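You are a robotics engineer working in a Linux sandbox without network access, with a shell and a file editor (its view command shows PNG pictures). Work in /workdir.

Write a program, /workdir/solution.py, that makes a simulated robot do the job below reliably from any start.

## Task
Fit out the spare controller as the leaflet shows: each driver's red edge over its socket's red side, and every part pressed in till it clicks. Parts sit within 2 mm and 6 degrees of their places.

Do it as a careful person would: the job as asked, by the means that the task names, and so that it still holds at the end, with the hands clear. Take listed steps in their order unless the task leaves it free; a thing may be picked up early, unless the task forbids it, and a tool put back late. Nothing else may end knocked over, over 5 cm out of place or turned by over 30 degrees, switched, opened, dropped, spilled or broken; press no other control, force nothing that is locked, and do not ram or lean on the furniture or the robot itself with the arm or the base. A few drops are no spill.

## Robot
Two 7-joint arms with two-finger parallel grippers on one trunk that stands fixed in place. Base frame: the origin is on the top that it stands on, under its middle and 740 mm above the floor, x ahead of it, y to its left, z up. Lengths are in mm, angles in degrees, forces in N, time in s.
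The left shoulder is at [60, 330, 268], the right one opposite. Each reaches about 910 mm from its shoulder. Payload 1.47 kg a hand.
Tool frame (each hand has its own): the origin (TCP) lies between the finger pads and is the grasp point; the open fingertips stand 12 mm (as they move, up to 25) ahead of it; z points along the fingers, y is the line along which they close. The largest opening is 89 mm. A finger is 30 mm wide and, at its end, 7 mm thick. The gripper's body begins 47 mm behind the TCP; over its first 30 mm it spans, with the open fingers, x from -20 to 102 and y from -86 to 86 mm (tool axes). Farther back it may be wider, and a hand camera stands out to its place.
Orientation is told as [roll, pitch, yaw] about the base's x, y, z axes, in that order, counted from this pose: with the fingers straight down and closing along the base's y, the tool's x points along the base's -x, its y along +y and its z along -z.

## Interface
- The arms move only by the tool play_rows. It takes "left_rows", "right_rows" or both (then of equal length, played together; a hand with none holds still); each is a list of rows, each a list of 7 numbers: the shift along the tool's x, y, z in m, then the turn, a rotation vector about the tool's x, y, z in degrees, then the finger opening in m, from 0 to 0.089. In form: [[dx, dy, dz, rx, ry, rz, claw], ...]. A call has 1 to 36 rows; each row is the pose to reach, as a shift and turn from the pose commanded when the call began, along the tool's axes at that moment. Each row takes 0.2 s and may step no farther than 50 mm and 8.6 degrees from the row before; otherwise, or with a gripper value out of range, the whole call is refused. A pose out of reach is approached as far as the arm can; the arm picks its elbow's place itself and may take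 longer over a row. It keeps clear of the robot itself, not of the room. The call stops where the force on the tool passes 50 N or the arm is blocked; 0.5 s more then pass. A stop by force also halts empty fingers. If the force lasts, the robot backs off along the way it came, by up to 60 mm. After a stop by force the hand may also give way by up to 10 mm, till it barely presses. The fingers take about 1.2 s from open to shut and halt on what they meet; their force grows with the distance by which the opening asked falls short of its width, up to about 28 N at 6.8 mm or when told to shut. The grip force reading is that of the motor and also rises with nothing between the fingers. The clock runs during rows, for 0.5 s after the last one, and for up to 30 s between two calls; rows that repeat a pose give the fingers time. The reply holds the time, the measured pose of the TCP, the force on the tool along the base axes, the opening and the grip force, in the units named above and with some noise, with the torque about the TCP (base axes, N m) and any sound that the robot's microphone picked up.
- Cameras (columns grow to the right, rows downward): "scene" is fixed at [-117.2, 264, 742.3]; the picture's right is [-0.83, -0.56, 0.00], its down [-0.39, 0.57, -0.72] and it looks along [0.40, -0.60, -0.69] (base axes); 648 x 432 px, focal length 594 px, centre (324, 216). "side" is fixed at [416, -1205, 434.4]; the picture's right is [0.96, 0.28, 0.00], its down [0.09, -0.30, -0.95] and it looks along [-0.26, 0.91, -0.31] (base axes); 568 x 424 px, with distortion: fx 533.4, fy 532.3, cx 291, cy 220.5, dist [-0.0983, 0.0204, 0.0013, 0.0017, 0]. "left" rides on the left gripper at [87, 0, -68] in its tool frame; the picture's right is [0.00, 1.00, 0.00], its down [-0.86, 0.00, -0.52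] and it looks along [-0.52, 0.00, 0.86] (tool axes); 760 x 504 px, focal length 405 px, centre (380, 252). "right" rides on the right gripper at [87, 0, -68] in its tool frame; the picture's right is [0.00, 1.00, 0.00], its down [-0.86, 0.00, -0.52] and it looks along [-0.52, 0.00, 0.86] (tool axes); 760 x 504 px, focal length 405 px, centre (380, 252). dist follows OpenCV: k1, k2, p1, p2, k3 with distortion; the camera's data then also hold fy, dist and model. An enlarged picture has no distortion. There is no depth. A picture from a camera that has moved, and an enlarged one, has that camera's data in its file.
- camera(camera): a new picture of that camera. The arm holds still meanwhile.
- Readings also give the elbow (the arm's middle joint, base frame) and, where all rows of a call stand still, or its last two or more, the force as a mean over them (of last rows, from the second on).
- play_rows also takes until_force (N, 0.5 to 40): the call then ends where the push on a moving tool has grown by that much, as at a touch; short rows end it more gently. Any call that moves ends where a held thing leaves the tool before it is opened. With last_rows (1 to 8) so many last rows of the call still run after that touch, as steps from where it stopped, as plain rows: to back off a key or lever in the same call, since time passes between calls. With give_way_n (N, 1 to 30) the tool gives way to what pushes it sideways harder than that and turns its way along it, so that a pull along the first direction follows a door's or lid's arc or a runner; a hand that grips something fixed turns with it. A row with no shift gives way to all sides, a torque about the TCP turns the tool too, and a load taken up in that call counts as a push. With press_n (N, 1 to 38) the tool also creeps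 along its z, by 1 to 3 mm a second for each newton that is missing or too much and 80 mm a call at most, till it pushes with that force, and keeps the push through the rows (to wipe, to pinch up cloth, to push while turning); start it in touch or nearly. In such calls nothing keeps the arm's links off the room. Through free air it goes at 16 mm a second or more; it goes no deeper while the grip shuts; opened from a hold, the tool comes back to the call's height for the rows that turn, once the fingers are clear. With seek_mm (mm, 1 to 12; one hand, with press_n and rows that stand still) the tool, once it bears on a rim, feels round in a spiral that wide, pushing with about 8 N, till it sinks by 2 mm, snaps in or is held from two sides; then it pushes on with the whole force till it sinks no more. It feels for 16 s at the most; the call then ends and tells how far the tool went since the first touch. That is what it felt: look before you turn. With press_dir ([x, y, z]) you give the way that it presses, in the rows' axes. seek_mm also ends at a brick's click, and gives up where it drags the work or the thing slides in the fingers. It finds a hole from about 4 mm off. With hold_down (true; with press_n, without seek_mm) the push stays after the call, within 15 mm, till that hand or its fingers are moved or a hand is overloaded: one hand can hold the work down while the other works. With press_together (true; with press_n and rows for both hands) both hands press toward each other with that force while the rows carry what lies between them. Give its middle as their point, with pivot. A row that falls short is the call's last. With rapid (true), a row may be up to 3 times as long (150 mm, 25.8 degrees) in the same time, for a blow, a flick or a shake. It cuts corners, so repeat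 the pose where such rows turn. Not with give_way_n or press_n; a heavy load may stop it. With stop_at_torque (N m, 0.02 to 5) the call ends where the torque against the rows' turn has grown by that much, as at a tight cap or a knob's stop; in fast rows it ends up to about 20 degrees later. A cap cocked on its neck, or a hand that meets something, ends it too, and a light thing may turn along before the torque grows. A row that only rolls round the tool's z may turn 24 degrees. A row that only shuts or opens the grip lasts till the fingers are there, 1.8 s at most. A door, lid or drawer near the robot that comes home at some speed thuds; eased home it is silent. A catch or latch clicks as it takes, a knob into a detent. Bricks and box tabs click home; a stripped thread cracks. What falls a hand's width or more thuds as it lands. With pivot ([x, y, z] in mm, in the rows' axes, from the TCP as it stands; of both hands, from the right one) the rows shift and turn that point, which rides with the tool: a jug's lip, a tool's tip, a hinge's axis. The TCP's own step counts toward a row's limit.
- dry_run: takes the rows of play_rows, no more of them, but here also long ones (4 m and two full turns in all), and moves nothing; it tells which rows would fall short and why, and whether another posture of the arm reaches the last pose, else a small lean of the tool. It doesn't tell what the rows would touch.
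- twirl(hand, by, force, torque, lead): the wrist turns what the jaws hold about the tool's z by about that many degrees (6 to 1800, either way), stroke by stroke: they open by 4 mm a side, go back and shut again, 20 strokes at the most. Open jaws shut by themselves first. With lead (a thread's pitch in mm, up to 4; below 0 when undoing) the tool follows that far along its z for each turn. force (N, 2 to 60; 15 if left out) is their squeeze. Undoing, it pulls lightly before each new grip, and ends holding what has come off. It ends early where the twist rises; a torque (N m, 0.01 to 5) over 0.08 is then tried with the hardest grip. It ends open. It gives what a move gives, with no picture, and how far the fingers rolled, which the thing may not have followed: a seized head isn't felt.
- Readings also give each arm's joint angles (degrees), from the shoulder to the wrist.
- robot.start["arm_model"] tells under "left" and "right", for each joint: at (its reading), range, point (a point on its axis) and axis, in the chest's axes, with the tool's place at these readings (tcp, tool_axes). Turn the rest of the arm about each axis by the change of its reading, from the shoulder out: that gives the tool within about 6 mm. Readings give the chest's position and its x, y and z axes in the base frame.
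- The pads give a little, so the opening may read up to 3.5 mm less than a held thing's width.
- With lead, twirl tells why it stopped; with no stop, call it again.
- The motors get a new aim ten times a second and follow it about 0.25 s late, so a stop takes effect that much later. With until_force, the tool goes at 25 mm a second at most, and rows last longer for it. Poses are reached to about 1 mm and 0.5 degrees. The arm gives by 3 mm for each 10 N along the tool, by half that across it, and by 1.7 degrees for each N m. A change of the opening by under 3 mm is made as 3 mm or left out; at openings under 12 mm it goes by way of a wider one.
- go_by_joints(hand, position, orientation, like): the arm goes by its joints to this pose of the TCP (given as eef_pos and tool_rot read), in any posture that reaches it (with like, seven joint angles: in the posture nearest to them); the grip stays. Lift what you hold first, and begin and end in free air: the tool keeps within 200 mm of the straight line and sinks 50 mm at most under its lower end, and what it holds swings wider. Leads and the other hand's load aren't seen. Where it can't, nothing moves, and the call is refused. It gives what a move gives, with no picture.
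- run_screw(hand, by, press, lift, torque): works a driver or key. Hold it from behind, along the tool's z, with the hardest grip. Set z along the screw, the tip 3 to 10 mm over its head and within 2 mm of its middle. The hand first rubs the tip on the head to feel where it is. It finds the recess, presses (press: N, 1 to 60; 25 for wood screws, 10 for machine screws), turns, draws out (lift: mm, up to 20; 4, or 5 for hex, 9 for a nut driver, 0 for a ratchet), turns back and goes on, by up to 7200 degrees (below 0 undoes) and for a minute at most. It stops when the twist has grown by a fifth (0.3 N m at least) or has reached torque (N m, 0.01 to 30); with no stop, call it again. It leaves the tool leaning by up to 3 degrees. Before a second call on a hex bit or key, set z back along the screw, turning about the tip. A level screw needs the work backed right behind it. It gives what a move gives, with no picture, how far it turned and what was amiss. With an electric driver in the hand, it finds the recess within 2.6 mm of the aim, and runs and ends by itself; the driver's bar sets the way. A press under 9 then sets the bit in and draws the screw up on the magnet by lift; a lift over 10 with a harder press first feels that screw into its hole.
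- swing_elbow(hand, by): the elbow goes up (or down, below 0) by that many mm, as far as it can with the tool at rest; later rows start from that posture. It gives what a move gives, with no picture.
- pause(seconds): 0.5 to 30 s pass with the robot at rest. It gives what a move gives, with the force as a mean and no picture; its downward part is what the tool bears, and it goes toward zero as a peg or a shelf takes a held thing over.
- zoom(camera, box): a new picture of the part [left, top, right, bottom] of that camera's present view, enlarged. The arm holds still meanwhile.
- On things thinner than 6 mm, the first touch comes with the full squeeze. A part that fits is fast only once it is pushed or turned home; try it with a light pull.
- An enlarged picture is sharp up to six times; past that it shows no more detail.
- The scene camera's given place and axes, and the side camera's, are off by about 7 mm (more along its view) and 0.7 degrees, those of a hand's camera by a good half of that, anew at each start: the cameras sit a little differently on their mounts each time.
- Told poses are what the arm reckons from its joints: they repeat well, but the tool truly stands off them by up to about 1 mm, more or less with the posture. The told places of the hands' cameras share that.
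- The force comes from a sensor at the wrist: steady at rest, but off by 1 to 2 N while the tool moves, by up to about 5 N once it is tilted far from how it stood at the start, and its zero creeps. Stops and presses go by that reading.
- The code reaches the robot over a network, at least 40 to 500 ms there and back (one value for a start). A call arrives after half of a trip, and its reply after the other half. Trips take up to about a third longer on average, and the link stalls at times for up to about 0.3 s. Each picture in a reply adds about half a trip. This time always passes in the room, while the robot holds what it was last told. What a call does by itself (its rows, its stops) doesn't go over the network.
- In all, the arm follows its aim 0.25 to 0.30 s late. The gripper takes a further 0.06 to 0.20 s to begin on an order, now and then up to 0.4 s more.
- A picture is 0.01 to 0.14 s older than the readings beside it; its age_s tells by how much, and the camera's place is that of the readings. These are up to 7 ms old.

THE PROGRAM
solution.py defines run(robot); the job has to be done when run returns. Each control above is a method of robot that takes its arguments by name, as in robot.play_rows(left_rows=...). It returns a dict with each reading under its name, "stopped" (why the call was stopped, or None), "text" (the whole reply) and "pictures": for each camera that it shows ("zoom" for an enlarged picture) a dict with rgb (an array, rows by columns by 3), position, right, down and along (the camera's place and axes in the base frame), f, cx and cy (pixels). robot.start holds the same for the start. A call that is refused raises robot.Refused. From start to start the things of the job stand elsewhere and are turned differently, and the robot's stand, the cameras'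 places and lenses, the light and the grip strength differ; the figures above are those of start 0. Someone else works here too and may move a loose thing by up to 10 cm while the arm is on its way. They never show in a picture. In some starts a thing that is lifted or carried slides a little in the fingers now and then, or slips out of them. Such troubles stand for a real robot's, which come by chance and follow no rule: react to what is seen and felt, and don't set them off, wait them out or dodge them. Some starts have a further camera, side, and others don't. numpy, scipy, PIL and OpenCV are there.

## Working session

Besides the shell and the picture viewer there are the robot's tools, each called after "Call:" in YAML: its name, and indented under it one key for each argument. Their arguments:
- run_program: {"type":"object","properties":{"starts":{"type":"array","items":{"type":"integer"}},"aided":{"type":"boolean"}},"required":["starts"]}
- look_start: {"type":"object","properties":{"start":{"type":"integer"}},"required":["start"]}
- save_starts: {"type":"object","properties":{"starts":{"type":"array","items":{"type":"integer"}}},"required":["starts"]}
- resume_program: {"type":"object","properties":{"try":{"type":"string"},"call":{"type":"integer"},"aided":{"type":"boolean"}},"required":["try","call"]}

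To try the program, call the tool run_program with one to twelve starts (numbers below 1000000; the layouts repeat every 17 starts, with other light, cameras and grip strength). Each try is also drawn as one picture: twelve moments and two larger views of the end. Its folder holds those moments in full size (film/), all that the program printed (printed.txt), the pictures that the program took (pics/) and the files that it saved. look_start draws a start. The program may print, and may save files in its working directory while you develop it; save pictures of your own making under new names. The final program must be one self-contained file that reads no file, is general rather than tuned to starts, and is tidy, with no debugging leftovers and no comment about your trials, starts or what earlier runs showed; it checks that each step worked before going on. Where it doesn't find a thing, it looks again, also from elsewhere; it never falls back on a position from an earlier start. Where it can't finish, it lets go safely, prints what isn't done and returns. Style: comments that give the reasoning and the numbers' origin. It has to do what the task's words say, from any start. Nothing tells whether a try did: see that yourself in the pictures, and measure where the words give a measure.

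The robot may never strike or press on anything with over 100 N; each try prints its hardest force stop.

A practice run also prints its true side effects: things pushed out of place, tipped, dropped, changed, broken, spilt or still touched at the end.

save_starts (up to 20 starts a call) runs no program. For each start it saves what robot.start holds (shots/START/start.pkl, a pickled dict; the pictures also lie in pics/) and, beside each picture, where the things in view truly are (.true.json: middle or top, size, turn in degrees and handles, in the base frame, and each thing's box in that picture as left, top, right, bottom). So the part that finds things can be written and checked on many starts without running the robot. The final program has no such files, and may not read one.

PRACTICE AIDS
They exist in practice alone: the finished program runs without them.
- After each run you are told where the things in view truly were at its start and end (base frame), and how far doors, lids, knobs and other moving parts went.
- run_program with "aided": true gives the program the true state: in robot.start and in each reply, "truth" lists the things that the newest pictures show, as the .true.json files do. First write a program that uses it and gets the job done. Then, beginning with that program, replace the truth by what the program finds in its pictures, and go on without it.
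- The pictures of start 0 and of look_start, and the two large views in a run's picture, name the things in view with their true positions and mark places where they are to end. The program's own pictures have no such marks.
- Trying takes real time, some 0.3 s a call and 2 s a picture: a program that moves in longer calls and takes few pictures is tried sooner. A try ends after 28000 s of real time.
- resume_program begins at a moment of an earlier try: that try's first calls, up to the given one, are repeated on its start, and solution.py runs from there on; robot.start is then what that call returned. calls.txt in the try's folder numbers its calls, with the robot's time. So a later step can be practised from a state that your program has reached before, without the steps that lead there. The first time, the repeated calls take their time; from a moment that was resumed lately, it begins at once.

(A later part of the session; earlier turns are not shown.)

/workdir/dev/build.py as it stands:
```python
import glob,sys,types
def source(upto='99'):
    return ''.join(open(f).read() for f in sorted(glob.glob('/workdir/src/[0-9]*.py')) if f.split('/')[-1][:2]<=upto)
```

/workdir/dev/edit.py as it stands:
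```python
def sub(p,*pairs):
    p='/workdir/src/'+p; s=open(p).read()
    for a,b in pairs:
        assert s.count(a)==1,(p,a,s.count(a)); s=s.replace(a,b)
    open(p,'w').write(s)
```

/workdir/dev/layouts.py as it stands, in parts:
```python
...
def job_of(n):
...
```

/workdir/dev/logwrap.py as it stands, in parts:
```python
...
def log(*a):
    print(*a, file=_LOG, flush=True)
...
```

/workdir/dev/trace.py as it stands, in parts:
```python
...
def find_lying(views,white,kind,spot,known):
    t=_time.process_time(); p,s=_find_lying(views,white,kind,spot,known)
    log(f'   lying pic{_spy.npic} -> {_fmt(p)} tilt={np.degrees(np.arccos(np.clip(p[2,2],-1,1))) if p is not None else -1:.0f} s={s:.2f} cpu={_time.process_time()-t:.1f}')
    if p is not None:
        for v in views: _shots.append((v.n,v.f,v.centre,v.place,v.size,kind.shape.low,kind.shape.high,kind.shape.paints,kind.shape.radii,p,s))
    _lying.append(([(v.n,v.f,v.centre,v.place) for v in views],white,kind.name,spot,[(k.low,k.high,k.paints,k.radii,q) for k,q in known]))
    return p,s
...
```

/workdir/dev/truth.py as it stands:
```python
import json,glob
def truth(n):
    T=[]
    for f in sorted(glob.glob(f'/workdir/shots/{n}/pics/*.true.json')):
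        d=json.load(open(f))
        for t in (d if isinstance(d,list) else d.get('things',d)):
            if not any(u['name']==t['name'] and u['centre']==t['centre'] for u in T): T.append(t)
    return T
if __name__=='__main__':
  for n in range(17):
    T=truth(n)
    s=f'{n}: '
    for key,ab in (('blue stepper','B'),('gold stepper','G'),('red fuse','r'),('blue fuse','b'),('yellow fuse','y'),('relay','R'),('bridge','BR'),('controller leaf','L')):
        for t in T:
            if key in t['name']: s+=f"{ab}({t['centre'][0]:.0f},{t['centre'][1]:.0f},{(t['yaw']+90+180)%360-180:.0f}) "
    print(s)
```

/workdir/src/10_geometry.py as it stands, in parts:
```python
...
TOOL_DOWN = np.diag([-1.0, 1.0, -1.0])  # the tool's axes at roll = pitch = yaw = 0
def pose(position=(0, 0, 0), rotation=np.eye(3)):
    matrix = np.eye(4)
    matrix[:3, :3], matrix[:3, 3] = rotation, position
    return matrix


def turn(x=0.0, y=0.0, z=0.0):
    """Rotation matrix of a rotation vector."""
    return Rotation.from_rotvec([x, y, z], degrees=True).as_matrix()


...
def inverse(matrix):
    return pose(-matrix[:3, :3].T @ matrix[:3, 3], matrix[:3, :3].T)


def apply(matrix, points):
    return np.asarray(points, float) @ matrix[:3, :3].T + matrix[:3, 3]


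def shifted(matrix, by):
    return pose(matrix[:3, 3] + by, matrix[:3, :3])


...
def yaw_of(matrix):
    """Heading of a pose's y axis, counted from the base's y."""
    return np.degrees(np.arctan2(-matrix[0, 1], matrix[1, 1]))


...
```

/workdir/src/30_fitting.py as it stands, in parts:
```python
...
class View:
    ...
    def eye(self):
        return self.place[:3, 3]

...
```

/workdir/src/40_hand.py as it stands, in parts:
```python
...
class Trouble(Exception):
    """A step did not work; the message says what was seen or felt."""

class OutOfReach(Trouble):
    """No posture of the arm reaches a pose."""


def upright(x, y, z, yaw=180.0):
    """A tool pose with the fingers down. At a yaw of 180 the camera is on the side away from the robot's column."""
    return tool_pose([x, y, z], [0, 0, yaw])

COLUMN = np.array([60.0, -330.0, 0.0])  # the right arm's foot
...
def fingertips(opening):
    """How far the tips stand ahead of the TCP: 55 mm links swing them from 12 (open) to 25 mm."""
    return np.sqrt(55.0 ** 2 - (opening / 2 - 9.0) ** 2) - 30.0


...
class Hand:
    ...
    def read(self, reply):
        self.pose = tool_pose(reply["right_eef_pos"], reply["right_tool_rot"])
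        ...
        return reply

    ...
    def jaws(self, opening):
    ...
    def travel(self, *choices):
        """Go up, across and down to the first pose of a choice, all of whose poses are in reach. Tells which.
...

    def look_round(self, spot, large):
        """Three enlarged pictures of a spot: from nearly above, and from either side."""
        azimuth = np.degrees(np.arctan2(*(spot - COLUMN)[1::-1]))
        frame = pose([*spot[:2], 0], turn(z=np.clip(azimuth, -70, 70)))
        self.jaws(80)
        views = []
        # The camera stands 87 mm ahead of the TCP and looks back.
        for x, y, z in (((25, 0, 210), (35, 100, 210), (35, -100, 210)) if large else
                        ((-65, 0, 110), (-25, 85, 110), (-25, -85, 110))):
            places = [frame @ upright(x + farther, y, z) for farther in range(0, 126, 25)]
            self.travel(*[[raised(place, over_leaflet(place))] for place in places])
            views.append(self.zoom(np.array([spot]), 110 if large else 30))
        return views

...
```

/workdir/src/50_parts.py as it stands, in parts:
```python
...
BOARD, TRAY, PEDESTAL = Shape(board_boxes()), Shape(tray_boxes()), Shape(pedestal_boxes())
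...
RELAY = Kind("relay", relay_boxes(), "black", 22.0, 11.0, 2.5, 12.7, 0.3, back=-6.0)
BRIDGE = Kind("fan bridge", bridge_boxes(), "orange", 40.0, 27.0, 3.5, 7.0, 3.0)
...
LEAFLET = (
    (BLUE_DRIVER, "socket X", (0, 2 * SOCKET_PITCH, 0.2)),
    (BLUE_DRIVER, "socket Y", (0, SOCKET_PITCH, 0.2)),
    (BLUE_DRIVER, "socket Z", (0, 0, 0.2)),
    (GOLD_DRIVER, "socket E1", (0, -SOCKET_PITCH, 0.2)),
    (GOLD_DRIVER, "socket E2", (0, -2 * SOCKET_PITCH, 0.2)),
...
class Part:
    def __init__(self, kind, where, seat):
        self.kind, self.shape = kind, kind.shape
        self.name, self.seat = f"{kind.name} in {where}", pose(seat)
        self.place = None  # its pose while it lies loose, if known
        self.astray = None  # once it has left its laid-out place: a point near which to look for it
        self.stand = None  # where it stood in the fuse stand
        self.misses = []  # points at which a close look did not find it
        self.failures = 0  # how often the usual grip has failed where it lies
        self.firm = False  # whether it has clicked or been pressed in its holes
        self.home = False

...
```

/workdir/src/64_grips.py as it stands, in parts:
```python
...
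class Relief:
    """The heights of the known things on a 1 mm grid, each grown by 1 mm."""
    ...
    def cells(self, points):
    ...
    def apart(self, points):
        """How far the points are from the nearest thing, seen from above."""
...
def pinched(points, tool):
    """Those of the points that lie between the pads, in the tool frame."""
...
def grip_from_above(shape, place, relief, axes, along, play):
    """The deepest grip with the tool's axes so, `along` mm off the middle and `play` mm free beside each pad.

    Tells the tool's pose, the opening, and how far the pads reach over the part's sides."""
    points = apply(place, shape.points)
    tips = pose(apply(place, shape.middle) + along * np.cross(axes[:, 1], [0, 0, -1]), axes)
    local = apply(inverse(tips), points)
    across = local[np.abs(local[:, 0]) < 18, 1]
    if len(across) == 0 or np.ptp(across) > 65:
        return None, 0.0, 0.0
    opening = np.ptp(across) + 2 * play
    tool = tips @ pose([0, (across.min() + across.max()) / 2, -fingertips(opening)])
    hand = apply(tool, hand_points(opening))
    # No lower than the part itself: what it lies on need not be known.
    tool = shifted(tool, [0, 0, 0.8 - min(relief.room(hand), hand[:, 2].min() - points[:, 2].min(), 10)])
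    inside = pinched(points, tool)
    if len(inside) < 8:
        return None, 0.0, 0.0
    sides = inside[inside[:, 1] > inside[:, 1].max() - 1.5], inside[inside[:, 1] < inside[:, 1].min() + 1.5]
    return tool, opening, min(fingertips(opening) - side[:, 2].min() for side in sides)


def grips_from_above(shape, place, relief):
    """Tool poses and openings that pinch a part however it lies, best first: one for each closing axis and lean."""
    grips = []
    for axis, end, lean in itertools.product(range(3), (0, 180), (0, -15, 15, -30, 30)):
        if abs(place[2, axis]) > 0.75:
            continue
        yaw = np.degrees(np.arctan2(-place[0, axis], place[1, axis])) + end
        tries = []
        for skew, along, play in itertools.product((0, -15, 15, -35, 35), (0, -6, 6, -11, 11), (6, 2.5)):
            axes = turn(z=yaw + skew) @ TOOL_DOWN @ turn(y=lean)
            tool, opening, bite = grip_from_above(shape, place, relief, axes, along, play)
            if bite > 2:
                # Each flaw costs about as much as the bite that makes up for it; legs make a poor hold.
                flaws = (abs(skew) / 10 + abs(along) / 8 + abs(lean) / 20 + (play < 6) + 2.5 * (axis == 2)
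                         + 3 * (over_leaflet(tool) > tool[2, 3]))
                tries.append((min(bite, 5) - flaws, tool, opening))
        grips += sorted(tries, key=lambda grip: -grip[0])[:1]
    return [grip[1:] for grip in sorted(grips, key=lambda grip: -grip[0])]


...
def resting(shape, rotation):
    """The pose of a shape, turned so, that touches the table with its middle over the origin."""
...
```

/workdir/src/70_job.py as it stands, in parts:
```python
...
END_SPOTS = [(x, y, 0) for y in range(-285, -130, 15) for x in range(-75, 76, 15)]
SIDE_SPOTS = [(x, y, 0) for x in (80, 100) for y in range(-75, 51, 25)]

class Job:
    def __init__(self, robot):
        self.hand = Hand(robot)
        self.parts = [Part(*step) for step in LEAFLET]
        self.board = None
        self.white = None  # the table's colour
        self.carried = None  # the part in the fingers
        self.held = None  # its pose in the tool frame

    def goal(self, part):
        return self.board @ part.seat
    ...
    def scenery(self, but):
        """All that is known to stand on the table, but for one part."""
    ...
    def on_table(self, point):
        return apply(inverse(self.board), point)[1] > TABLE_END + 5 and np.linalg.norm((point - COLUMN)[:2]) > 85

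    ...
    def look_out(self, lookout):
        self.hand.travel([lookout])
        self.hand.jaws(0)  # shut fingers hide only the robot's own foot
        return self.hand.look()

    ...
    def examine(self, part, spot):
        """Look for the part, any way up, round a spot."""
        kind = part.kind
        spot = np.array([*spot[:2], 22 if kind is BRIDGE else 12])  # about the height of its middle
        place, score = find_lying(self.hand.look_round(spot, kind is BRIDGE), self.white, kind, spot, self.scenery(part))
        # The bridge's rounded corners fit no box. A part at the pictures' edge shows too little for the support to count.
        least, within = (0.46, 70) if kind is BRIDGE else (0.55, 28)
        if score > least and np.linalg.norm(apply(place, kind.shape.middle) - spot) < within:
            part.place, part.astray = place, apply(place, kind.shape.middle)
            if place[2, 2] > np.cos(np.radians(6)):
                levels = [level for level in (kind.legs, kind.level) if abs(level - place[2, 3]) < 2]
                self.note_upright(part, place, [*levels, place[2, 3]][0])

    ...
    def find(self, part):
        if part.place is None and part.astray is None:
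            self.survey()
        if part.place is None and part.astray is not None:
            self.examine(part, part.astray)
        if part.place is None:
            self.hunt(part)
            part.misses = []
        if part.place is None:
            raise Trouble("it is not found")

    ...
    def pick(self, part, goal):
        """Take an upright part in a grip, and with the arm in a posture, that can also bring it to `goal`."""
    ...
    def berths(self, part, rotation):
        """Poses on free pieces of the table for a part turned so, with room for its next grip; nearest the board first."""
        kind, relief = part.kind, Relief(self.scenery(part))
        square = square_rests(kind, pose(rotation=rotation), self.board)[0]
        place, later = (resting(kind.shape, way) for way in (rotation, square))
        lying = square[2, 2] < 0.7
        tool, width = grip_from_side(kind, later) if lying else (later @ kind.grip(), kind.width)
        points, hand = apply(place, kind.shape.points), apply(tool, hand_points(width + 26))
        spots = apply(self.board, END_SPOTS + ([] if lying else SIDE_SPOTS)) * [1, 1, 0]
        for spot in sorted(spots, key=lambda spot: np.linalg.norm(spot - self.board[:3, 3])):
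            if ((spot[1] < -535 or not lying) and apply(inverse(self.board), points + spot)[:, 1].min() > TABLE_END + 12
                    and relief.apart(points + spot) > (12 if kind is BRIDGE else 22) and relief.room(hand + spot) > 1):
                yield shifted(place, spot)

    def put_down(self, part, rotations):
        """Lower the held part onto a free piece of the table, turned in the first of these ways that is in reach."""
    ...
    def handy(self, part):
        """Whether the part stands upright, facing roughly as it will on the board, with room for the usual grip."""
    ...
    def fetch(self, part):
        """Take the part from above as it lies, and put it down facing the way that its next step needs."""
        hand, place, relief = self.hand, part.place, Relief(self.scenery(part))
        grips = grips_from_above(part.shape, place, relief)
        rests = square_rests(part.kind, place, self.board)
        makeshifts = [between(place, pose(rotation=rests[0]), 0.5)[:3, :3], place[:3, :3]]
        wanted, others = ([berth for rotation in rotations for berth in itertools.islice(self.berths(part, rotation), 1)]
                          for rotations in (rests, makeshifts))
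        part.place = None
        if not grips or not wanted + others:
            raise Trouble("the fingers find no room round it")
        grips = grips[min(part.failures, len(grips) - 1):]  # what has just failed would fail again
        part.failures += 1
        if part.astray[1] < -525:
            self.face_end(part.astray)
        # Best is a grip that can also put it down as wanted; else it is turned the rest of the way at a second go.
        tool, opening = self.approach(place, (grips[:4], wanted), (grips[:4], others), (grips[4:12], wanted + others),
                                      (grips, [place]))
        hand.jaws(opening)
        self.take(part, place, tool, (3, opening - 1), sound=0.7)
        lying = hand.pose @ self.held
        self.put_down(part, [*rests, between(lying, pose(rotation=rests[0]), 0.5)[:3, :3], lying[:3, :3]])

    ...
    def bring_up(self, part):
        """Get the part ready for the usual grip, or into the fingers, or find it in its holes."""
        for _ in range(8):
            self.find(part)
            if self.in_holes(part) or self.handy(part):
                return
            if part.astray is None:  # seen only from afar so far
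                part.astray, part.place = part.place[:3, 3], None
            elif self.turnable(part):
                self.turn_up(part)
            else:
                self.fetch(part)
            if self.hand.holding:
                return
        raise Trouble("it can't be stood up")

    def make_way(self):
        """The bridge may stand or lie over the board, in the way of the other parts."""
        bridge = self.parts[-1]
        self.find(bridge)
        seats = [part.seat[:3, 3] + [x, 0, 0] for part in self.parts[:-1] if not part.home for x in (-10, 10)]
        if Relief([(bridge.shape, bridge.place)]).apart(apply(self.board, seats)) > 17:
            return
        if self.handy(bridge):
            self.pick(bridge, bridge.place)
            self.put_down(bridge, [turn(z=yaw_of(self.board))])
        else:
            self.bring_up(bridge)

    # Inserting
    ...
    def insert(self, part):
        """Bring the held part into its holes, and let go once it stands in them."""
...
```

View /tmp/s.png

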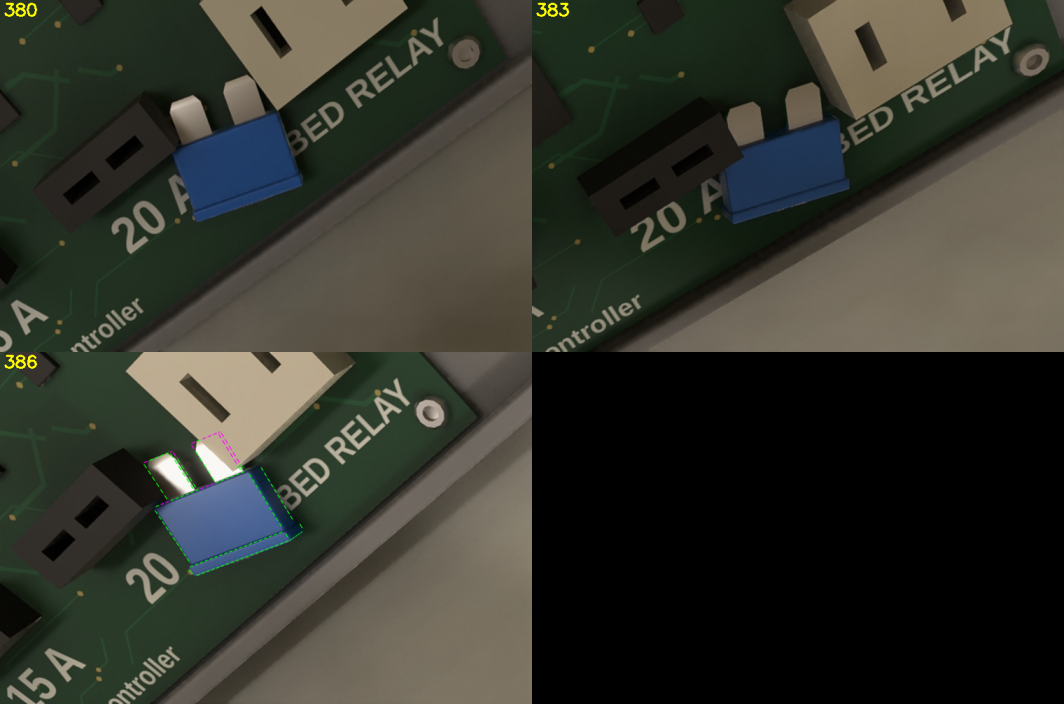

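```bash
cd /workdir && cat dev/layouts.py; cat > dev/room.py <<'E'
"""share of parts lying at random on/near the board that have no grip"""
import sys,time; sys.path.insert(0,'/workdir/dev')
from build import source
exec(source())
np.set_printoptions(precision=1,suppress=True,linewidth=170)
board=pose([277,-405,20]); rng=np.random.default_rng(1)
def scene(k): return [(BOARD,board),(TRAY,board)]+[(kd.shape,board@pose(s)) for kd,_,s in LEAFLET[:k]]
def samples(k,n):
    kind=LEAFLET[k][0]; things=scene(k); rel=Relief(things); out=[]
    raw=Relief(things); raw.heights=cv2.erode(raw.heights,np.ones((3,3)))
    while len(out)<n:
        if 'fuse' in kind.name: R=turn(y=rng.choice([-87,87]))
        elif kind is RELAY: R=[turn(y=90),turn(x=90),turn(x=180)][rng.integers(3)]
        else: R=[turn(x=102),turn(x=-102),turn(y=90),turn(x=180)][rng.integers(4)]
        p=resting(kind.shape,turn(z=rng.uniform(0,360))@R)
        p=shifted(p,[277+rng.uniform(-105,50),-405+rng.uniform(-115,115),0])
        pts=apply(p,kind.shape.points); h=raw.heights[raw.cells(pts)]
        lift=(h-pts[:,2]).max()
        if lift<0.01: lift=0
        elif not 11<lift<13.2: continue
        out.append(shifted(p,[0,0,lift]))
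    return kind,rel,out
if __name__=='__main__':
  for k in (4,6,8):
    kind,rel,ps=samples(k,40); t=time.time(); bad=[]
    for p in ps:
        if not grips_from_above(kind.shape,p,rel): bad.append(apply(inverse(board),apply(p,kind.shape.middle)))
    print(kind.name,len(bad),'of',len(ps),f'{(time.time()-t)/len(ps):.1f}s each',*bad)
E
OMP_NUM_THREADS=1 python3 dev/room.py
```

```text
"""offline Job with the true layout n"""
import sys; sys.path.insert(0,'/workdir/dev')
from show import *
from truth import truth
def job_of(n):
    j=Job.__new__(Job); j.parts=[Part(*s) for s in LEAFLET]; j.board=pose([277,-305 if n in (0,7,14,16) else -405,20])
    T=truth(n)
    for p in j.parts:
        key=p.kind.name.replace('driver','stepper').replace('fan ','')
        t=next(t for t in T if key in t['name']); T.remove(t)
        p.place=pose([*t['centre'][:2],p.kind.level],turn(z=wrap(t['yaw']+90)))
        if p.kind.loose is not p.kind.shape: p.stand=p.place
    return j
if __name__=='__main__':
    import time
    for n in range(17):
        j=job_of(n); t=time.time()
        bad=[p.kind.name for p in j.parts if not j.handy(p)]
        out=[]
        for i,rot in ((0,turn(x=90)),(5,turn(y=90)),(8,turn(y=90)),(8,turn(x=180)),(0,np.eye(3)),(9,np.eye(3)),(9,turn(y=90)),(9,turn(x=180))):
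            p=j.parts[i]; rest=square_rests(p.kind,pose(rotation=rot),j.board)[0]
            out.append(len(list(j.berths(p,rest))))
        for p in j.parts[:9]: p.home=True
        for rot in (turn(y=90),turn(x=180)):
            p=j.parts[9]; out.append(len(list(j.berths(p,square_rests(p.kind,pose(rotation=rot),j.board)[0]))))
        print(n,bad,out,round(time.time()-t,1))
gold driver 0 of 40 0.6s each
blue fuse 11 of 40 0.5s each [-51.8 113.5 -17.7] [25.  55.6 -4.8] [-104.1    2.6  -17.7] [ -48.  -111.3  -17.7] [-34.2 112.  -17.7] [-40.4 -30.1  -6.2] [-73.2 -83.5  -6.2] [-24.5 -28.4  -6.2] [ 48.3 -38.3 -17.7] [-28.3 -41.1  -6.2] [ -52.9 -115.   -17.7]
relay 0 of 40 0.5s each
```

```bash
cd /workdir && cat > /tmp/b.py <<'E'
import sys; sys.path.insert(0,'/workdir/dev')
from room import *
def wide(shape,place,relief):
    tries=[]
    for yaw,lean in itertools.product(range(0,180,10),(0,-15,15,-30,30,-45,45)):
        axes=turn(z=yaw)@TOOL_DOWN@turn(y=lean)
        skew=min(np.degrees(np.arccos(min(1,abs(place[:3,a]@axes[:,1])))) for a in range(3))
        for along,play in itertools.product((0,-6,6,-11,11,-15,15,-18,18),(2.5,1.5)):
            tool,opening,bite=grip_from_above(shape,place,relief,axes,along,play)
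            if bite>2: tries.append((round(min(bite,5)-skew/10-abs(along)/8-abs(lean)/20-(play<2),1),round(bite,1),round(skew),lean,along,play,round(opening)))
    return sorted(tries,reverse=True)
kind,rel,ps=samples(6,60)
for p in ps:
    if not grips_from_above(kind.shape,p,rel):
        t=wide(kind.shape,p,rel); print(apply(inverse(board),apply(p,kind.shape.middle)),len(t),t[:2])
E
OMP_NUM_THREADS=1 python3 /tmp/b.py
```

```text
[-104.1  -54.6  -17.7] 58 [(np.float64(1.7), np.float64(4.7), 7, 0, -18, 2.5, 25), (np.float64(0.7), np.float64(4.7), 7, 0, -18, 1.5, 23)]
[-39.8  37.9  -6.2] 10 [(np.float64(-3.1), np.float64(3.8), 25, 45, 18, 2.5, 28), (np.float64(-3.5), np.float64(2.4), 25, 30, 15, 2.5, 28)]
[ 46.8 -69.6 -17.7] 18 [(np.float64(-1.8), np.float64(2.5), 13, 45, 6, 2.5, 27), (np.float64(-1.9), np.float64(3.2), 4, -30, -18, 1.5, 22)]
[-40.5  47.9  -6.2] 13 [(np.float64(0.1), np.float64(3.6), 22, 0, -11, 2.5, 28), (np.float64(-0.9), np.float64(3.6), 22, 0, -11, 1.5, 26)]
[-31.7  69.   -6.2] 2 [(np.float64(-2.7), np.float64(2.4), 29, 30, 6, 2.5, 29), (np.float64(-3.7), np.float64(2.4), 29, 30, 6, 1.5, 27)]
[-39.2   8.   -4.7] 17 [(np.float64(-2.3), np.float64(3.1), 21, 30, 15, 2.5, 29), (np.float64(-2.3), np.float64(3.0), 21, -30, -6, 1.5, 27)]
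[-27.7 -19.8  -6.2] 4 [(np.float64(-3.2), np.float64(2.1), 35, 0, 6, 1.5, 28), (np.float64(-3.6), np.float64(2.8), 35, 30, 11, 2.5, 30)]
[-25.4  66.9  -6.2] 0 []
[-51.8 113.5 -17.7] 44 [(np.float64(-0.2), np.float64(3.9), 18, 0, -18, 2.5, 27), (np.float64(-0.3), np.float64(2.1), 2, 45, 0, 2.5, 24)]
[25.  55.6 -4.8] 13 [(np.float64(-0.8), np.float64(2.4), 9, 0, -18, 2.5, 24), (np.float64(-1.7), np.float64(2.3), 9, -15, -18, 2.5, 24)]
[-104.1    2.6  -17.7] 38 [(np.float64(-1.5), np.float64(2.0), 5, -15, -18, 2.5, 25), (np.float64(-1.9), np.float64(3.5), 36, 0, 15, 2.5, 29)]
[ -48.  -111.3  -17.7] 21 [(np.float64(-1.6), np.float64(3.7), 31, 0, 18, 2.5, 28), (np.float64(-2.6), np.float64(3.7), 31, 0, 18, 1.5, 26)]
[-34.2 112.  -17.7] 59 [(np.float64(2.1), np.float64(4.7), 3, 0, -18, 2.5, 24), (np.float64(1.5), np.float64(4.7), 3, 0, -15, 1.5, 23)]
[-40.4 -30.1  -6.2] 5 [(np.float64(-2.6), np.float64(2.6), 18, -30, -15, 2.5, 28), (np.float64(-3.6), np.float64(2.4), 28, 30, 6, 1.5, 28)]
[-73.2 -83.5  -6.2] 58 [(np.float64(-0.4), np.float64(2.2), 3, 0, -18, 2.5, 24), (np.float64(-0.7), np.float64(3.6), 13, 45, 6, 2.5, 26)]
[-24.5 -28.4  -6.2] 8 [(np.float64(-1.0), np.float64(3.5), 8, -30, -18, 2.5, 25), (np.float64(-2.0), np.float64(3.5), 8, -30, -18, 1.5, 23)]
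```

```bash
cd /workdir && cat dev/edit.py dev/resume.py; grep -n "TROUBLE\|lying\|>> take\|<< take\|>> fetch\|>> turn_up\|SABOT" runs/032_start28/log.txt | sed -n 1,200p | grep -A30 "SABOTAGE.*fuse" | cut -c1-230 | head -34
```

```text
def sub(p,*pairs):
    p='/workdir/src/'+p; s=open(p).read()
    for a,b in pairs:
        assert s.count(a)==1,(p,a,s.count(a)); s=s.replace(a,b)
    open(p,'w').write(s)
"""python3 dev/resume.py RUN call exp.py : solution.py = src + trace + state of RUN after that call + experiment(robot)"""
import sys,pickle; sys.path.insert(0,'/workdir/dev')
from build import source
st=pickle.load(open(sys.argv[1]+'/states.pkl','rb'))[int(sys.argv[2])]
s=source()+open('/workdir/dev/logwrap.py').read()+open('/workdir/dev/trace.py').read()+f'STATE={st!r}\n'+open(sys.argv[3]).read()
open('/workdir/solution.py','w').write(s); compile(s,'s','exec')
619:SABOTAGE blue fuse in the 15 A holder
622:<< TROUBLE fit it slipped out of the fingers
640:   lying pic349 -> None tilt=-1 s=0.00 cpu=0.2
658:   lying pic363 -> [ 258.01 -451.1    24.73][156.56 -87.19   0.35] tilt=179 s=0.78 cpu=3.3
665:>> fetch blue fuse in the 15 A holder
674:>> take blue fuse in the 15 A holder [ 258.01 -451.1    24.73][156.56 -87.19   0.35] [ 241.31 -456.28   49.72][-24.09 163.36   3.17] (3, np.float64(21.173877927036244))
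678:<< TROUBLE take the fingers did not close on it
679:<< TROUBLE fetch the fingers did not close on it
680:<< TROUBLE fit the fingers did not close on it
699:   lying pic388 -> [ 259.15 -451.16   24.54][107.48 143.76   1.97] tilt=179 s=0.76 cpu=3.4
705:>> fetch blue fuse in the 15 A holder
712:>> take blue fuse in the 15 A holder [ 259.15 -451.16   24.54][107.48 143.76   1.97] [ 242.44 -456.01   49.75][-23.61 163.43   3.11] (3, np.float64(16.393836868327583))
716:<< TROUBLE take the fingers did not close on it
717:<< TROUBLE fetch the fingers did not close on it
718:<< TROUBLE fit the fingers did not close on it
737:   lying pic411 -> [ 259.36 -451.13   24.31][ 143.77 -108.     -0.59] tilt=180 s=0.80 cpu=3.2
743:>> fetch blue fuse in the 15 A holder
756:>> take blue fuse in the 15 A holder [ 259.36 -451.13   24.31][ 143.77 -108.     -0.59] [ 254.81 -451.66   50.31][178.3    1.82 -23.47] (3, np.float64(20.276365247573153))
761:<< take None held [11.06 -0.44 23.82][11.44 11.48 89.3 ]
814:   lying pic473 -> [ 200.64 -616.56   11.75][-116.42  137.26   -0.44] tilt=180 s=0.81 cpu=3.3
820:>> turn_up blue fuse in the 15 A holder
829:>> take blue fuse in the 15 A holder [ 200.64 -616.56   11.75][-116.42  137.26   -0.44] [ 198.34 -630.77   22.71][-91.79 -77.85 -64.27] (np.float64(15.697422044041843), np.float64(21.697422044041843))
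835:<< take None held [-6.91 -0.03 17.85][-103.46    0.    147.29]
858:   lying pic500 -> [ 206.27 -606.33    1.45][ 63.64 -68.09  68.59] tilt=86 s=0.81 cpu=3.6
864:>> turn_up blue fuse in the 15 A holder
873:>> take blue fuse in the 15 A holder [ 206.27 -606.33    1.45][ 63.64 -68.09  68.59] [ 204.86 -628.75   22.74][-86.83 -81.57 -60.8 ] (np.float64(16.248157992528377), np.float64(22.248157992528377))
879:<< take None held [-13.77   0.    29.97][178.25  -0.   -25.05]
937:>> take yellow fuse in the 20 A holder [ 299.69 -582.63   12.61][ 0.    0.   17.52] [ 299.69 -582.63   41.11][177.9   27.41   0.  ] (17.2, 21.2)
941:<< take None held [-0.74  0.   28.19][180.  -0.   0.]
999:>> take relay in its socket [ 387.08 -555.05   12.72][ 0.    0.   17.42] [ 381.35 -556.85   48.68][177.92  27.26   0.  ] (20.0, 24.0)
1003:<< take None held [ 6.06  0.   36.19][180.   0.   0.]
```

```bash
cd /workdir && sed -n '674,677p;712,715p;756,760p' runs/032_start28/log.txt | cut -c1-260; python3 - <<'E'
import re
L=open('/workdir/runs/032_start28/log.txt').read().split('\n')
print([l.split()[0] for l in L[645:658] if 'zoom' in l],[l.split()[0] for l in L[686:699] if 'zoom' in l])
E
grep -n -B12 "not seen in the fingers" runs/032_start42/log.txt | head -30 | cut -c1-200
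```

```text
>> take blue fuse in the 15 A holder [ 258.01 -451.1    24.73][156.56 -87.19   0.35] [ 241.31 -456.28   49.72][-24.09 163.36   3.17] (3, np.float64(21.173877927036244))
#372 play_rows {'right_rows': '22x..[ 8.41  0.01 31.32  0.    0.    0.   22.17]', 'until_force': 3} t=509.6 p=[241.5, -456.2, 62.0] r=[0.1, -15.0, 16.7] F=[0.2, 0.5, 0.1] T=[-0.07, 0.03, -0.02] w=22.0 g=0.0 q=[-60, -5, -1, 158, -147, -28, -107] stop=None ["rig
#373 play_rows {'right_rows': '9x..[ 3.44  0.   12.81  0.    0.    0.   22.17]', 'until_force': 3} t=512.1 p=[241.8, -456.3, 49.4] r=[0.0, -15.0, 16.7] F=[-0.1, 0.4, 0.5] T=[-0.06, 0.0, -0.03] w=22.0 g=0.1 q=[-60, -2, -3, 159, -144, -25, -112] stop=None ["righ
#374 play_rows {'right_rows': '1x..[0. 0. 0. 0. 0. 0. 0.]'} t=513.7 p=[241.8, -456.3, 49.3] r=[0.0, -15.0, 16.7] F=[-0.1, 0.4, 0.5] T=[-0.06, 0.0, -0.02] w=0.8 g=24.0 q=[-60, -2, -3, 159, -144, -25, -113] stop=None ["right joints allow a turn about the tool's 
>> take blue fuse in the 15 A holder [ 259.15 -451.16   24.54][107.48 143.76   1.97] [ 242.44 -456.01   49.75][-23.61 163.43   3.11] (3, np.float64(16.393836868327583))
#395 play_rows {'right_rows': '22x..[ 8.39 -0.   31.34  0.    0.    0.   17.39]', 'until_force': 3} t=550.8 p=[242.3, -455.7, 62.3] r=[0.1, -14.8, 16.4] F=[0.0, 0.2, -0.1] T=[-0.05, -0.01, -0.02] w=17.6 g=0.1 q=[-60, -5, 0, 158, -148, -28, -106] stop=None ["ri
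#396 play_rows {'right_rows': '9x..[ 3.43 -0.   12.82  0.    0.    0.   17.39]', 'until_force': 3} t=553.2 p=[242.5, -456.0, 49.2] r=[0.1, -14.8, 16.4] F=[0.0, 0.3, 0.3] T=[-0.04, -0.01, -0.02] w=17.6 g=0.1 q=[-60, -2, -2, 159, -144, -25, -112] stop=None ["rig
#397 play_rows {'right_rows': '1x..[0. 0. 0. 0. 0. 0. 0.]'} t=554.4 p=[242.4, -456.0, 49.1] r=[0.0, -14.8, 16.4] F=[0.0, 0.2, 0.3] T=[-0.03, 0.0, -0.01] w=0.8 g=23.3 q=[-60, -2, -2, 159, -144, -25, -112] stop=None ["right joints allow a turn about the tool's z
>> take blue fuse in the 15 A holder [ 259.36 -451.13   24.31][ 143.77 -108.     -0.59] [ 254.81 -451.66   50.31][178.3    1.82 -23.47] (3, np.float64(20.276365247573153))
#424 play_rows {'right_rows': '22x..[ 8.3  -0.01 31.37  0.    0.    0.   21.28]', 'until_force': 3} t=585.8 p=[254.7, -452.1, 63.1] r=[0.3, -15.1, -179.2] F=[-0.4, 0.3, 0.1] T=[-0.06, -0.08, 0.02] w=21.6 g=0.0 q=[-144, -32, 107, 138, -151, -48, 119] stop=None 
#425 play_rows {'right_rows': '9x..[ 3.39 -0.   12.83  0.    0.    0.   21.28]', 'until_force': 3} t=588.2 p=[254.9, -452.0, 50.0] r=[0.3, -15.1, -179.2] F=[-0.1, 0.4, 0.0] T=[-0.07, -0.03, 0.04] w=21.6 g=0.1 q=[-147, -32, 110, 138, -150, -46, 119] stop=None [
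#426 play_rows {'right_rows': '1x..[0. 0. 0. 0. 0. 0. 0.]'} t=589.6 p=[254.9, -452.0, 50.2] r=[0.3, -15.1, -179.2] F=[-0.2, 0.3, 1.0] T=[-0.05, -0.03, 0.03] w=4.4 g=25.6 q=[-147, -32, 110, 138, -150, -46, 119] stop=None ["right joints allow a turn about the to
#427 play_rows {'right_rows': '5x..[ -3.11   0.   -11.59   0.     0.     0.     0.  ]'} t=591.2 p=[254.3, -451.8, 61.4] r=[0.3, -15.0, -179.2] F=[-0.1, 0.2, -0.1] T=[-0.04, -0.03, 0.02] w=4.4 g=25.8 q=[-144, -32, 108, 138, -152, -48, 120] stop=None ["right joi
['#357', '#360', '#363'] ['#382', '#385', '#388']
1014-   heldfit pic568 s=0.43 d=[-0.    1.68 -0.92]
1015-   locate pic568 n=112 g=1 r=4 -> [ 276.97 -404.84   20.3 ][-0.11 -0.11 -0.07] s=0.79 d=[ 0.08 -0.07 -0.04] cpu=0.3
1016-<< measure View off [-0.6   2.57 18.09][-0.09 -0.36 -0.08]
1017-<< hover None 
1018->> feel yellow fuse in the 20 A holder
1019-#569 play_rows {'right_rows': '1x..[ 0.62 -0.02  6.37  0.    0.    0.    0.  ]'} t=917.2 p=[219.7, -423.5, 62.5] r=[-0.5, -18.4, 90.0] F=[1.6, -2.1, -1.0] T=[0.16, 0.2, 0.06] w=5.3 g=26.9 q=[-21,
1020-#570 play_rows {'right_rows': '10x..[ 3.68 -0.24 10.5   0.    0.    0.    0.  ]', 'until_force': 3} t=918.7 p=[220.4, -423.5, 61.1] r=[-0.4, -18.4, 90.1] F=[1.2, -1.5, -0.9] T=[0.15, 0.19, 0.06] 
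1021-#571 play_rows {'right_rows': '2x..[0.3  0.02 0.74 0.   0.   0.   0.  ]'} t=920.0 p=[220.4, -423.5, 61.1] r=[-0.5, -18.4, 90.0] F=[1.9, -3.4, 1.4] T=[0.18, 0.22, 0.06] w=5.3 g=26.8 q=[-20, -34, -
1022-#572 play_rows {'right_rows': '2x..[ 0.48 -0.05  0.68  0.    0.    0.    0.  ]'} t=921.2 p=[220.4, -423.6, 61.0] r=[-0.4, -18.6, 90.1] F=[1.4, -1.4, 2.3] T=[0.21, 0.23, 0.07] w=5.3 g=27.1 q=[-20,
1023->> measure yellow fuse in the 20 A holder 1
1024-#573 zoom right
1025-   heldfit pic573 s=0.38 d=[-0.   -1.1   2.11]
1026:<< TROUBLE measure it is not seen in the fingers
1027:<< TROUBLE feel it is not seen in the fingers
1028:<< TROUBLE insert it is not seen in the fingers
1029:<< TROUBLE fit it is not seen in the fingers
```

```bash
cd /workdir && cp -r src old/src_ctx7 && python3 - <<'E'
exec(open('dev/edit.py').read())
sub('64_grips.py',
("""    inside = pinched(points, tool)
    if len(inside) < 8:
        return None, 0.0, 0.0
    sides = inside[inside[:, 1] > inside[:, 1].max() - 1.5], inside[inside[:, 1] < inside[:, 1].min() + 1.5]
    return tool, opening, min(fingertips(opening) - side[:, 2].min() for side in sides)
""","""    sides = []
    for inside in (pinched(points, tool), pinched(points[shape.points[:, 2] >= 0], tool)):  # legs alone are no hold
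        if len(inside) < 8:
            return None, 0.0, 0.0
        sides += inside[inside[:, 1] > inside[:, 1].max() - 1.5], inside[inside[:, 1] < inside[:, 1].min() + 1.5]
    return tool, opening, min(fingertips(opening) - side[:, 2].min() for side in sides)
"""),
("(0, 180), (0, -15, 15, -30, 30)):","(0, 180), range(-45, 46, 15)):"),
("itertools.product((0, -15, 15, -35, 35), (0, -6, 6, -11, 11), (6, 2.5)):",
 "itertools.product((0, -10, 10, -22, 22, -35, 35), np.linspace(-18, 18, 9), (6, 2.5)):"))
sub('40_hand.py',
('''class OutOfReach(Trouble):
    """No posture of the arm reaches a pose."""
''','''class OutOfReach(Trouble):
    """No posture of the arm reaches a pose."""


class Hidden(Trouble):
    """Eyes or fingers can't get at a part."""
'''),
('''    def look_round(self, spot, large):
        """Three enlarged pictures of a spot: from nearly above, and from either side."""''',
'''    def look_round(self, spot, large, swerve):
        """Three enlarged pictures of a spot: from nearly above, and from either side; all turned by `swerve`."""'''),
("turn(z=np.clip(azimuth, -70, 70)))","turn(z=np.clip(azimuth, -70, 70) + swerve))"))
sub('50_parts.py',
("""        self.misses = []""","""        self.vacated = []  # places that it has been taken from to clear them
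        self.misses = []"""))
sub('70_job.py',
("""        self.held = None  # its pose in the tool frame
""","""        self.held = None  # its pose in the tool frame
        self.swerve = 0  # -1, 0 or 1: what hasn't been found is looked for from a little to one side
"""),
("np.linalg.norm((point - COLUMN)[:2]) > 85","np.linalg.norm((point - COLUMN)[:2]) > 68"),
("        self.hand.travel([lookout])\n        self.hand.jaws(0)","        self.hand.travel([shifted(lookout, [0, 50 * self.swerve, 0])], [lookout])\n        self.hand.jaws(0)"),
("""        place, score = find_lying(self.hand.look_round(spot, kind is BRIDGE), self.white, kind, spot, self.scenery(part))
""","""        views = self.hand.look_round(spot, kind is BRIDGE, 20 * self.swerve)
        place, score = find_lying(views, self.white, kind, spot, self.scenery(part))
"""),
("""        if part.place is None:
            raise Trouble("it is not found")""","""        if part.place is None:
            self.swerve = (self.swerve + 2) % 3 - 1
            raise Hidden("it is not found")"""),
("""        kind, relief = part.kind, Relief(self.scenery(part))
        square =""","""        kind, relief = part.kind, Relief(self.scenery(part) + [(part.shape, place) for place in part.vacated])
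        square ="""),
("""raise Trouble("the fingers find no room round it")""","""raise Hidden("the fingers find no room round it")"""),
('''    def make_way(self):
        """The bridge may stand or lie over the board, in the way of the other parts."""
        bridge = self.parts[-1]
        self.find(bridge)
        seats = [part.seat[:3, 3] + [x, 0, 0] for part in self.parts[:-1] if not part.home for x in (-10, 10)]
        if Relief([(bridge.shape, bridge.place)]).apart(apply(self.board, seats)) > 17:
            return
        if self.handy(bridge):
            self.pick(bridge, bridge.place)
            self.put_down(bridge, [turn(z=yaw_of(self.board))])
        else:
            self.bring_up(bridge)
''','''    def make_way(self, uncover):
        """Move the bridge if it is in the way of the seats yet to be filled, or to `uncover` what may lie under it."""
        bridge = self.parts[-1]
        self.find(bridge)
        seats = [part.seat[:3, 3] + [x, 0, 0] for part in self.parts[:-1] if not part.home for x in (-10, 10)]
        if not uncover and Relief([(bridge.shape, bridge.place)]).apart(apply(self.board, seats)) > 17:
            return
        bridge.vacated = [bridge.place] if uncover else []
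        if self.handy(bridge):
            self.pick(bridge, bridge.place)
            self.put_down(bridge, [turn(z=yaw_of(self.board))])
        else:
            self.bring_up(bridge)

    def make_ready(self, part):
        """Find the part, clear its way and stand it up. If it twice can't be got at, the bridge may be on top of it."""
        try:
            self.find(part)
            if part.kind is not BRIDGE:
                self.make_way(uncover=False)
            self.bring_up(part)
        except Hidden:
            part.hidden += 1
            if part.hidden == 2 and part.kind is not BRIDGE:
                self.make_way(uncover=True)
            raise
'''),
("""        self.find(part)
        if part.kind is not BRIDGE:
            self.make_way()
        self.bring_up(part)
""","""        self.make_ready(part)
"""))
sub('50_parts.py',("""        self.firm = False""","""        self.hidden = 0  # how often eyes or fingers could not get at it
        self.firm = False"""))
E
OMP_NUM_THREADS=1 python3 dev/room.py; python3 - <<'E'
import sys; sys.path.insert(0,'/workdir/dev')
from layouts import *
for n in range(17):
    j=job_of(n); b=j.parts[9]; b.vacated=[b.place]
    print(n,b.place[:2,3],[list(np.round(p[:2,3])) for p in itertools.islice(j.berths(b,np.eye(3)),1)],len(list(j.berths(b,np.eye(3)))))
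E
```

```text
gold driver 0 of 40 2.1s each
blue fuse 0 of 40 1.8s each
relay 0 of 40 2.0s each
0 [ 391. -396.] [] 0
1 [ 377. -378.] [] 0
2 [ 369. -406.] [] 0
3 [ 314. -430.] [[np.float64(352.0), np.float64(-585.0)]] 3
4 [ 375. -411.] [] 0
5 [ 342. -405.] [[np.float64(352.0), np.float64(-615.0)]] 1
6 [ 366. -442.] [] 0
7 [ 331. -320.] [] 0
8 [ 383. -342.] [[np.float64(352.0), np.float64(-540.0)]] 10
9 [ 372. -414.] [] 0
10 [ 312. -438.] [] 0
11 [ 353. -401.] [] 0
12 [ 361. -401.] [] 0
13 [ 377. -396.] [] 0
14 [ 352. -299.] [] 0
15 [ 347. -493.] [] 0
16 [ 358. -294.] [] 0
```

```bash
cd /workdir && python3 - <<'E'
import sys; sys.path.insert(0,'/workdir/dev')
from truth import truth
for n in range(17):
    T=truth(n)
    print(n,[(t['name'][:10],*[round(x) for x in t['centre'][:2]],*[round(x) for x in t.get('size',[0,0])[:2]]) for t in T if not any(k in t['name'] for k in ('stepper','fuse','relay','bridge','leaflet'))])
E
```

```text
0 [('carriage w', 230, -12, 24, 24), ('thumb nut', 266, 160, 25, 25), ('wheel stan', 230, -12, 50, 50), ('carriage w', 266, 160, 24, 24), ('front plat', 236, 188, 80, 85)]
1 [('thumb nut', 266, 60, 25, 25), ('carriage w', 230, -112, 24, 24), ('wheel stan', 230, -112, 50, 50)]
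2 [('thumb nut', 266, 60, 25, 25), ('carriage w', 230, -112, 24, 24), ('carriage w', 266, 60, 24, 24), ('wheel stan', 230, -112, 50, 50)]
3 [('thumb nut', 266, 60, 25, 25), ('carriage w', 266, 60, 24, 24), ('carriage w', 230, -112, 24, 24), ('thumb nut', 266, 116, 25, 25), ('front plat', 236, 88, 80, 85)]
4 [('thumb nut', 266, 60, 25, 25), ('thumb nut', 266, 116, 25, 25), ('carriage w', 266, 60, 24, 24), ('front plat', 236, 88, 80, 85), ('carriage w', 230, -112, 24, 24)]
5 [('thumb nut', 266, 60, 25, 25), ('carriage w', 230, -112, 24, 24), ('wheel stan', 230, -112, 50, 50), ('front plat', 236, 88, 80, 85), ('thumb nut', 266, 116, 25, 25)]
6 [('thumb nut', 266, 60, 25, 25), ('thumb nut', 266, 116, 25, 25), ('carriage w', 266, 60, 24, 24), ('front plat', 236, 88, 80, 85)]
7 [('carriage w', 230, -12, 24, 24), ('thumb nut', 266, 160, 25, 25), ('wheel stan', 230, -12, 50, 50), ('carriage w', 266, 160, 24, 24), ('antistatic', 236, -127, 100, 150)]
8 [('thumb nut', 266, 60, 25, 25), ('thumb nut', 266, 116, 25, 25), ('front plat', 236, 88, 80, 85), ('carriage w', 230, -112, 24, 24)]
9 [('thumb nut', 266, 60, 25, 25), ('carriage w', 266, 60, 24, 24), ('thumb nut', 266, 116, 25, 25), ('front plat', 236, 88, 80, 85), ('carriage w', 230, -112, 24, 24)]
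10 [('thumb nut', 266, 60, 25, 25), ('carriage w', 230, -112, 24, 24), ('carriage w', 266, 60, 24, 24), ('wheel stan', 230, -112, 50, 50)]
11 [('thumb nut', 266, 60, 25, 25), ('carriage w', 266, 60, 24, 24), ('thumb nut', 266, 116, 25, 25), ('front plat', 236, 88, 80, 85), ('carriage w', 230, -112, 24, 24)]
12 [('thumb nut', 266, 60, 25, 25), ('thumb nut', 266, 116, 25, 25), ('carriage w', 266, 60, 24, 24), ('front plat', 236, 88, 80, 85)]
13 [('thumb nut', 266, 60, 25, 25), ('thumb nut', 266, 116, 25, 25), ('carriage w', 266, 60, 24, 24), ('front plat', 236, 88, 80, 85), ('thumb nut', 205, 88, 25, 25)]
14 [('carriage w', 230, -12, 24, 24), ('wheel stan', 230, -12, 50, 50), ('thumb nut', 266, 160, 25, 25), ('carriage w', 266, 160, 24, 24)]
15 [('thumb nut', 266, 60, 25, 25), ('carriage w', 266, 60, 24, 24), ('thumb nut', 266, 116, 25, 25), ('front plat', 236, 88, 80, 85), ('carriage w', 230, -112, 24, 24)]
16 [('carriage w', 230, -12, 24, 24), ('wheel stan', 230, -12, 50, 50), ('antistatic', 194, -127, 100, 150)]
```

```bash
cd /workdir && python3 - <<'E'
exec(open('dev/edit.py').read())
sub('70_job.py',("for y in range(-75, 51, 25)]","for y in range(-125, 226, 25)]"))
E
python3 - <<'E'
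import sys; sys.path.insert(0,'/workdir/dev')
from layouts import *
for n in range(17):
    j=job_of(n); b=j.parts[9]; b.vacated=[b.place]
    print(n,b.place[:2,3],[np.round(p[:2,3]) for p in itertools.islice(j.berths(b,np.eye(3)),1)],len(list(j.berths(b,np.eye(3)))))
E
for s in 30 31 32; do grep -n "SABOTAGE\|TROUBLE fit" runs/032_start$s/log.txt | head -5; done; sed -n 655,665p runs/032_start30/log.txt | cut -c1-80; sed -n 340,360p runs/032_start32/log.txt | cut -c1-80;  grep -A12 SABOT runs/032_start31/log.txt | cut -c1-80
```

```text
0 [ 391. -396.] [array([ 357., -180.])] 10
1 [ 377. -378.] [] 0
2 [ 369. -406.] [array([ 357., -205.])] 4
3 [ 314. -430.] [array([ 377., -505.])] 5
4 [ 375. -411.] [array([ 357., -205.])] 4
5 [ 342. -405.] [array([ 357., -205.])] 5
6 [ 366. -442.] [] 0
7 [ 331. -320.] [array([ 357., -105.])] 4
8 [ 383. -342.] [array([ 352., -540.])] 11
9 [ 372. -414.] [] 0
10 [ 312. -438.] [array([ 377., -505.])] 8
11 [ 353. -401.] [] 0
12 [ 361. -401.] [array([ 357., -180.])] 2
13 [ 377. -396.] [] 0
14 [ 352. -299.] [array([357., -80.])] 2
15 [ 347. -493.] [array([ 357., -280.])] 10
16 [ 358. -294.] [array([357., -80.])] 2
122:SABOTAGE blue driver in socket Y
125:<< TROUBLE fit it slipped out of the fingers
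657:SABOTAGE blue fuse in the 15 A holder
660:<< TROUBLE fit it slipped out of the fingers
706:<< TROUBLE fit the fingers find no room round it
268:SABOTAGE gold driver in socket E1
271:<< TROUBLE fit it slipped out of the fingers
316:<< TROUBLE fit it is not found
356:<< TROUBLE fit it is not found
396:<< TROUBLE fit it is not found
350:SABOTAGE gold driver in socket E2
353:<< TROUBLE fit it slipped out of the fingers
390:<< TROUBLE fit it is not found
427:<< TROUBLE fit it is not found
464:<< TROUBLE fit it is not found
<< pick None 
#356 play_rows {'right_rows': '2x..[ -6.55   0.   -37.12   0.     0.     0.     
SABOTAGE blue fuse in the 15 A holder
#357 play_rows {'right_rows': '9x..[ -28.69 -160.94    5.06   -2.98   -0.01  -16
#358 play_rows {'right_rows': '1x..[0. 0. 0. 0. 0. 0. 0.]'} t=520.2 p=[221.7, -3
<< TROUBLE fit it slipped out of the fingers
>> regain
#359 play_rows {'right_rows': '1x..[0. 0. 0. 0. 0. 0. 5.]'} t=521.3 p=[221.7, -3
#360 play_rows {'right_rows': '5x..[ -4.35   0.01 -24.47   0.     0.     0.     
<< regain None 
>> fit blue fuse in the 15 A holder
#173 zoom right
   locate pic173 n=27 g=6 r=9 -> [ 228.23 -268.88   10.02][ 0.13  0.01 -6.7 ] s=
#174 play_rows {'right_rows': '1x..[-0.08 -0.7   4.72  0.    0.    0.04 23.9 ]'}
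>> take gold driver in socket E2 [ 228.23 -268.88   10.02][ 0.   0.  -6.7] [ 228
#175 play_rows {'right_rows': '6x..[-0.13 -0.07 28.03  0.    0.    0.   23.9 ]',
#176 play_rows {'right_rows': '1x..[0. 0. 0. 0. 0. 0. 0.]'} t=235.1 p=[228.2, -2
#177 play_rows {'right_rows': '5x..[  0.   0. -12.   0.   0.   0.   0.]'} t=236.
<< take None held [-0.03  0.   30.48][180.  -0.   0.]
<< pick None 
#178 play_rows {'right_rows': '2x..[  0.    0.  -39.9   0.    0.    0.    0. ]'}
SABOTAGE gold driver in socket E2
#179 play_rows {'right_rows': '12x..[ 70.64 187.03   0.19   0.07  -0.02  -6.81  
#180 play_rows {'right_rows': '1x..[0. 0. 0. 0. 0. 0. 0.]'} t=242.4 p=[276.2, -4
<< TROUBLE fit it slipped out of the fingers
>> regain
#181 play_rows {'right_rows': '1x..[0. 0. 0. 0. 0. 0. 5.]'} t=244.0 p=[276.2, -4
#182 play_rows {'right_rows': '6x..[  0.09  -0.07 -25.     0.     0.     0.     
<< regain None 
>> fit gold driver in socket E2
>> examine gold driver in socket E2 [ 276.2 -462.7   92.9]
#183 play_rows {'right_rows': '1x..[ 0.  0.  0.  0.  0.  0. 80.]'} t=247.8 p=[27
SABOTAGE gold driver in socket E1
#137 play_rows {'right_rows': '5x..[27.   87.29 -0.04  0.02  0.03  3.65 15.9 ]'}
#138 play_rows {'right_rows': '1x..[0. 0. 0. 0. 0. 0. 0.]'} t=216.5 p=[229.6, -2
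<< TROUBLE fit it slipped out of the fingers
>> regain
#139 play_rows {'right_rows': '1x..[0. 0. 0. 0. 0. 0. 5.]'} t=218.0 p=[229.6, -2
#140 play_rows {'right_rows': '5x..[  0.03  -0.35 -24.9    0.     0.     0.     
<< regain None 
>> fit gold driver in socket E1
>> examine gold driver in socket E1 [ 229.6 -234.9   92.5]
#141 play_rows {'right_rows': '1x..[ 0.  0.  0.  0.  0.  0. 80.]'} t=222.2 p=[22
#142 dry {'right_rows': '3x..[-58.88  27.82   7.1   -0.05  -0.22 -25.18  80.  ]'
#143 play_rows {'right_rows': '6x..[-58.88  27.82   7.1   -0.05  -0.22 -25.18  8
```

```bash
cd /workdir && python3 - <<'E'
import sys; sys.path.insert(0,'/workdir/dev')
from layouts import *
for n in (1,6,9,11,13):
    j=job_of(n); b=j.parts[9]
    print(n,round(yaw_of(b.place)),[np.round(p.place[:2,3]) for p in j.parts[:5]])
E
```

```text
1 30 [array([ 232., -239.]), array([ 281., -186.]), array([ 336., -232.]), array([ 284., -236.]), array([ 229., -190.])]
6 -31 [array([ 284., -258.]), array([ 337., -209.]), array([ 388., -260.]), array([ 336., -259.]), array([ 285., -208.])]
9 11 [array([ 254., -244.]), array([ 302., -189.]), array([ 358., -235.]), array([ 306., -239.]), array([ 250., -194.])]
11 -4 [array([ 237., -239.]), array([ 299., -202.]), array([ 338., -262.]), array([ 287., -250.]), array([ 248., -190.])]
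13 13 [array([ 266., -244.]), array([ 325., -202.]), array([ 369., -259.]), array([ 318., -251.]), array([ 273., -195.])]
```

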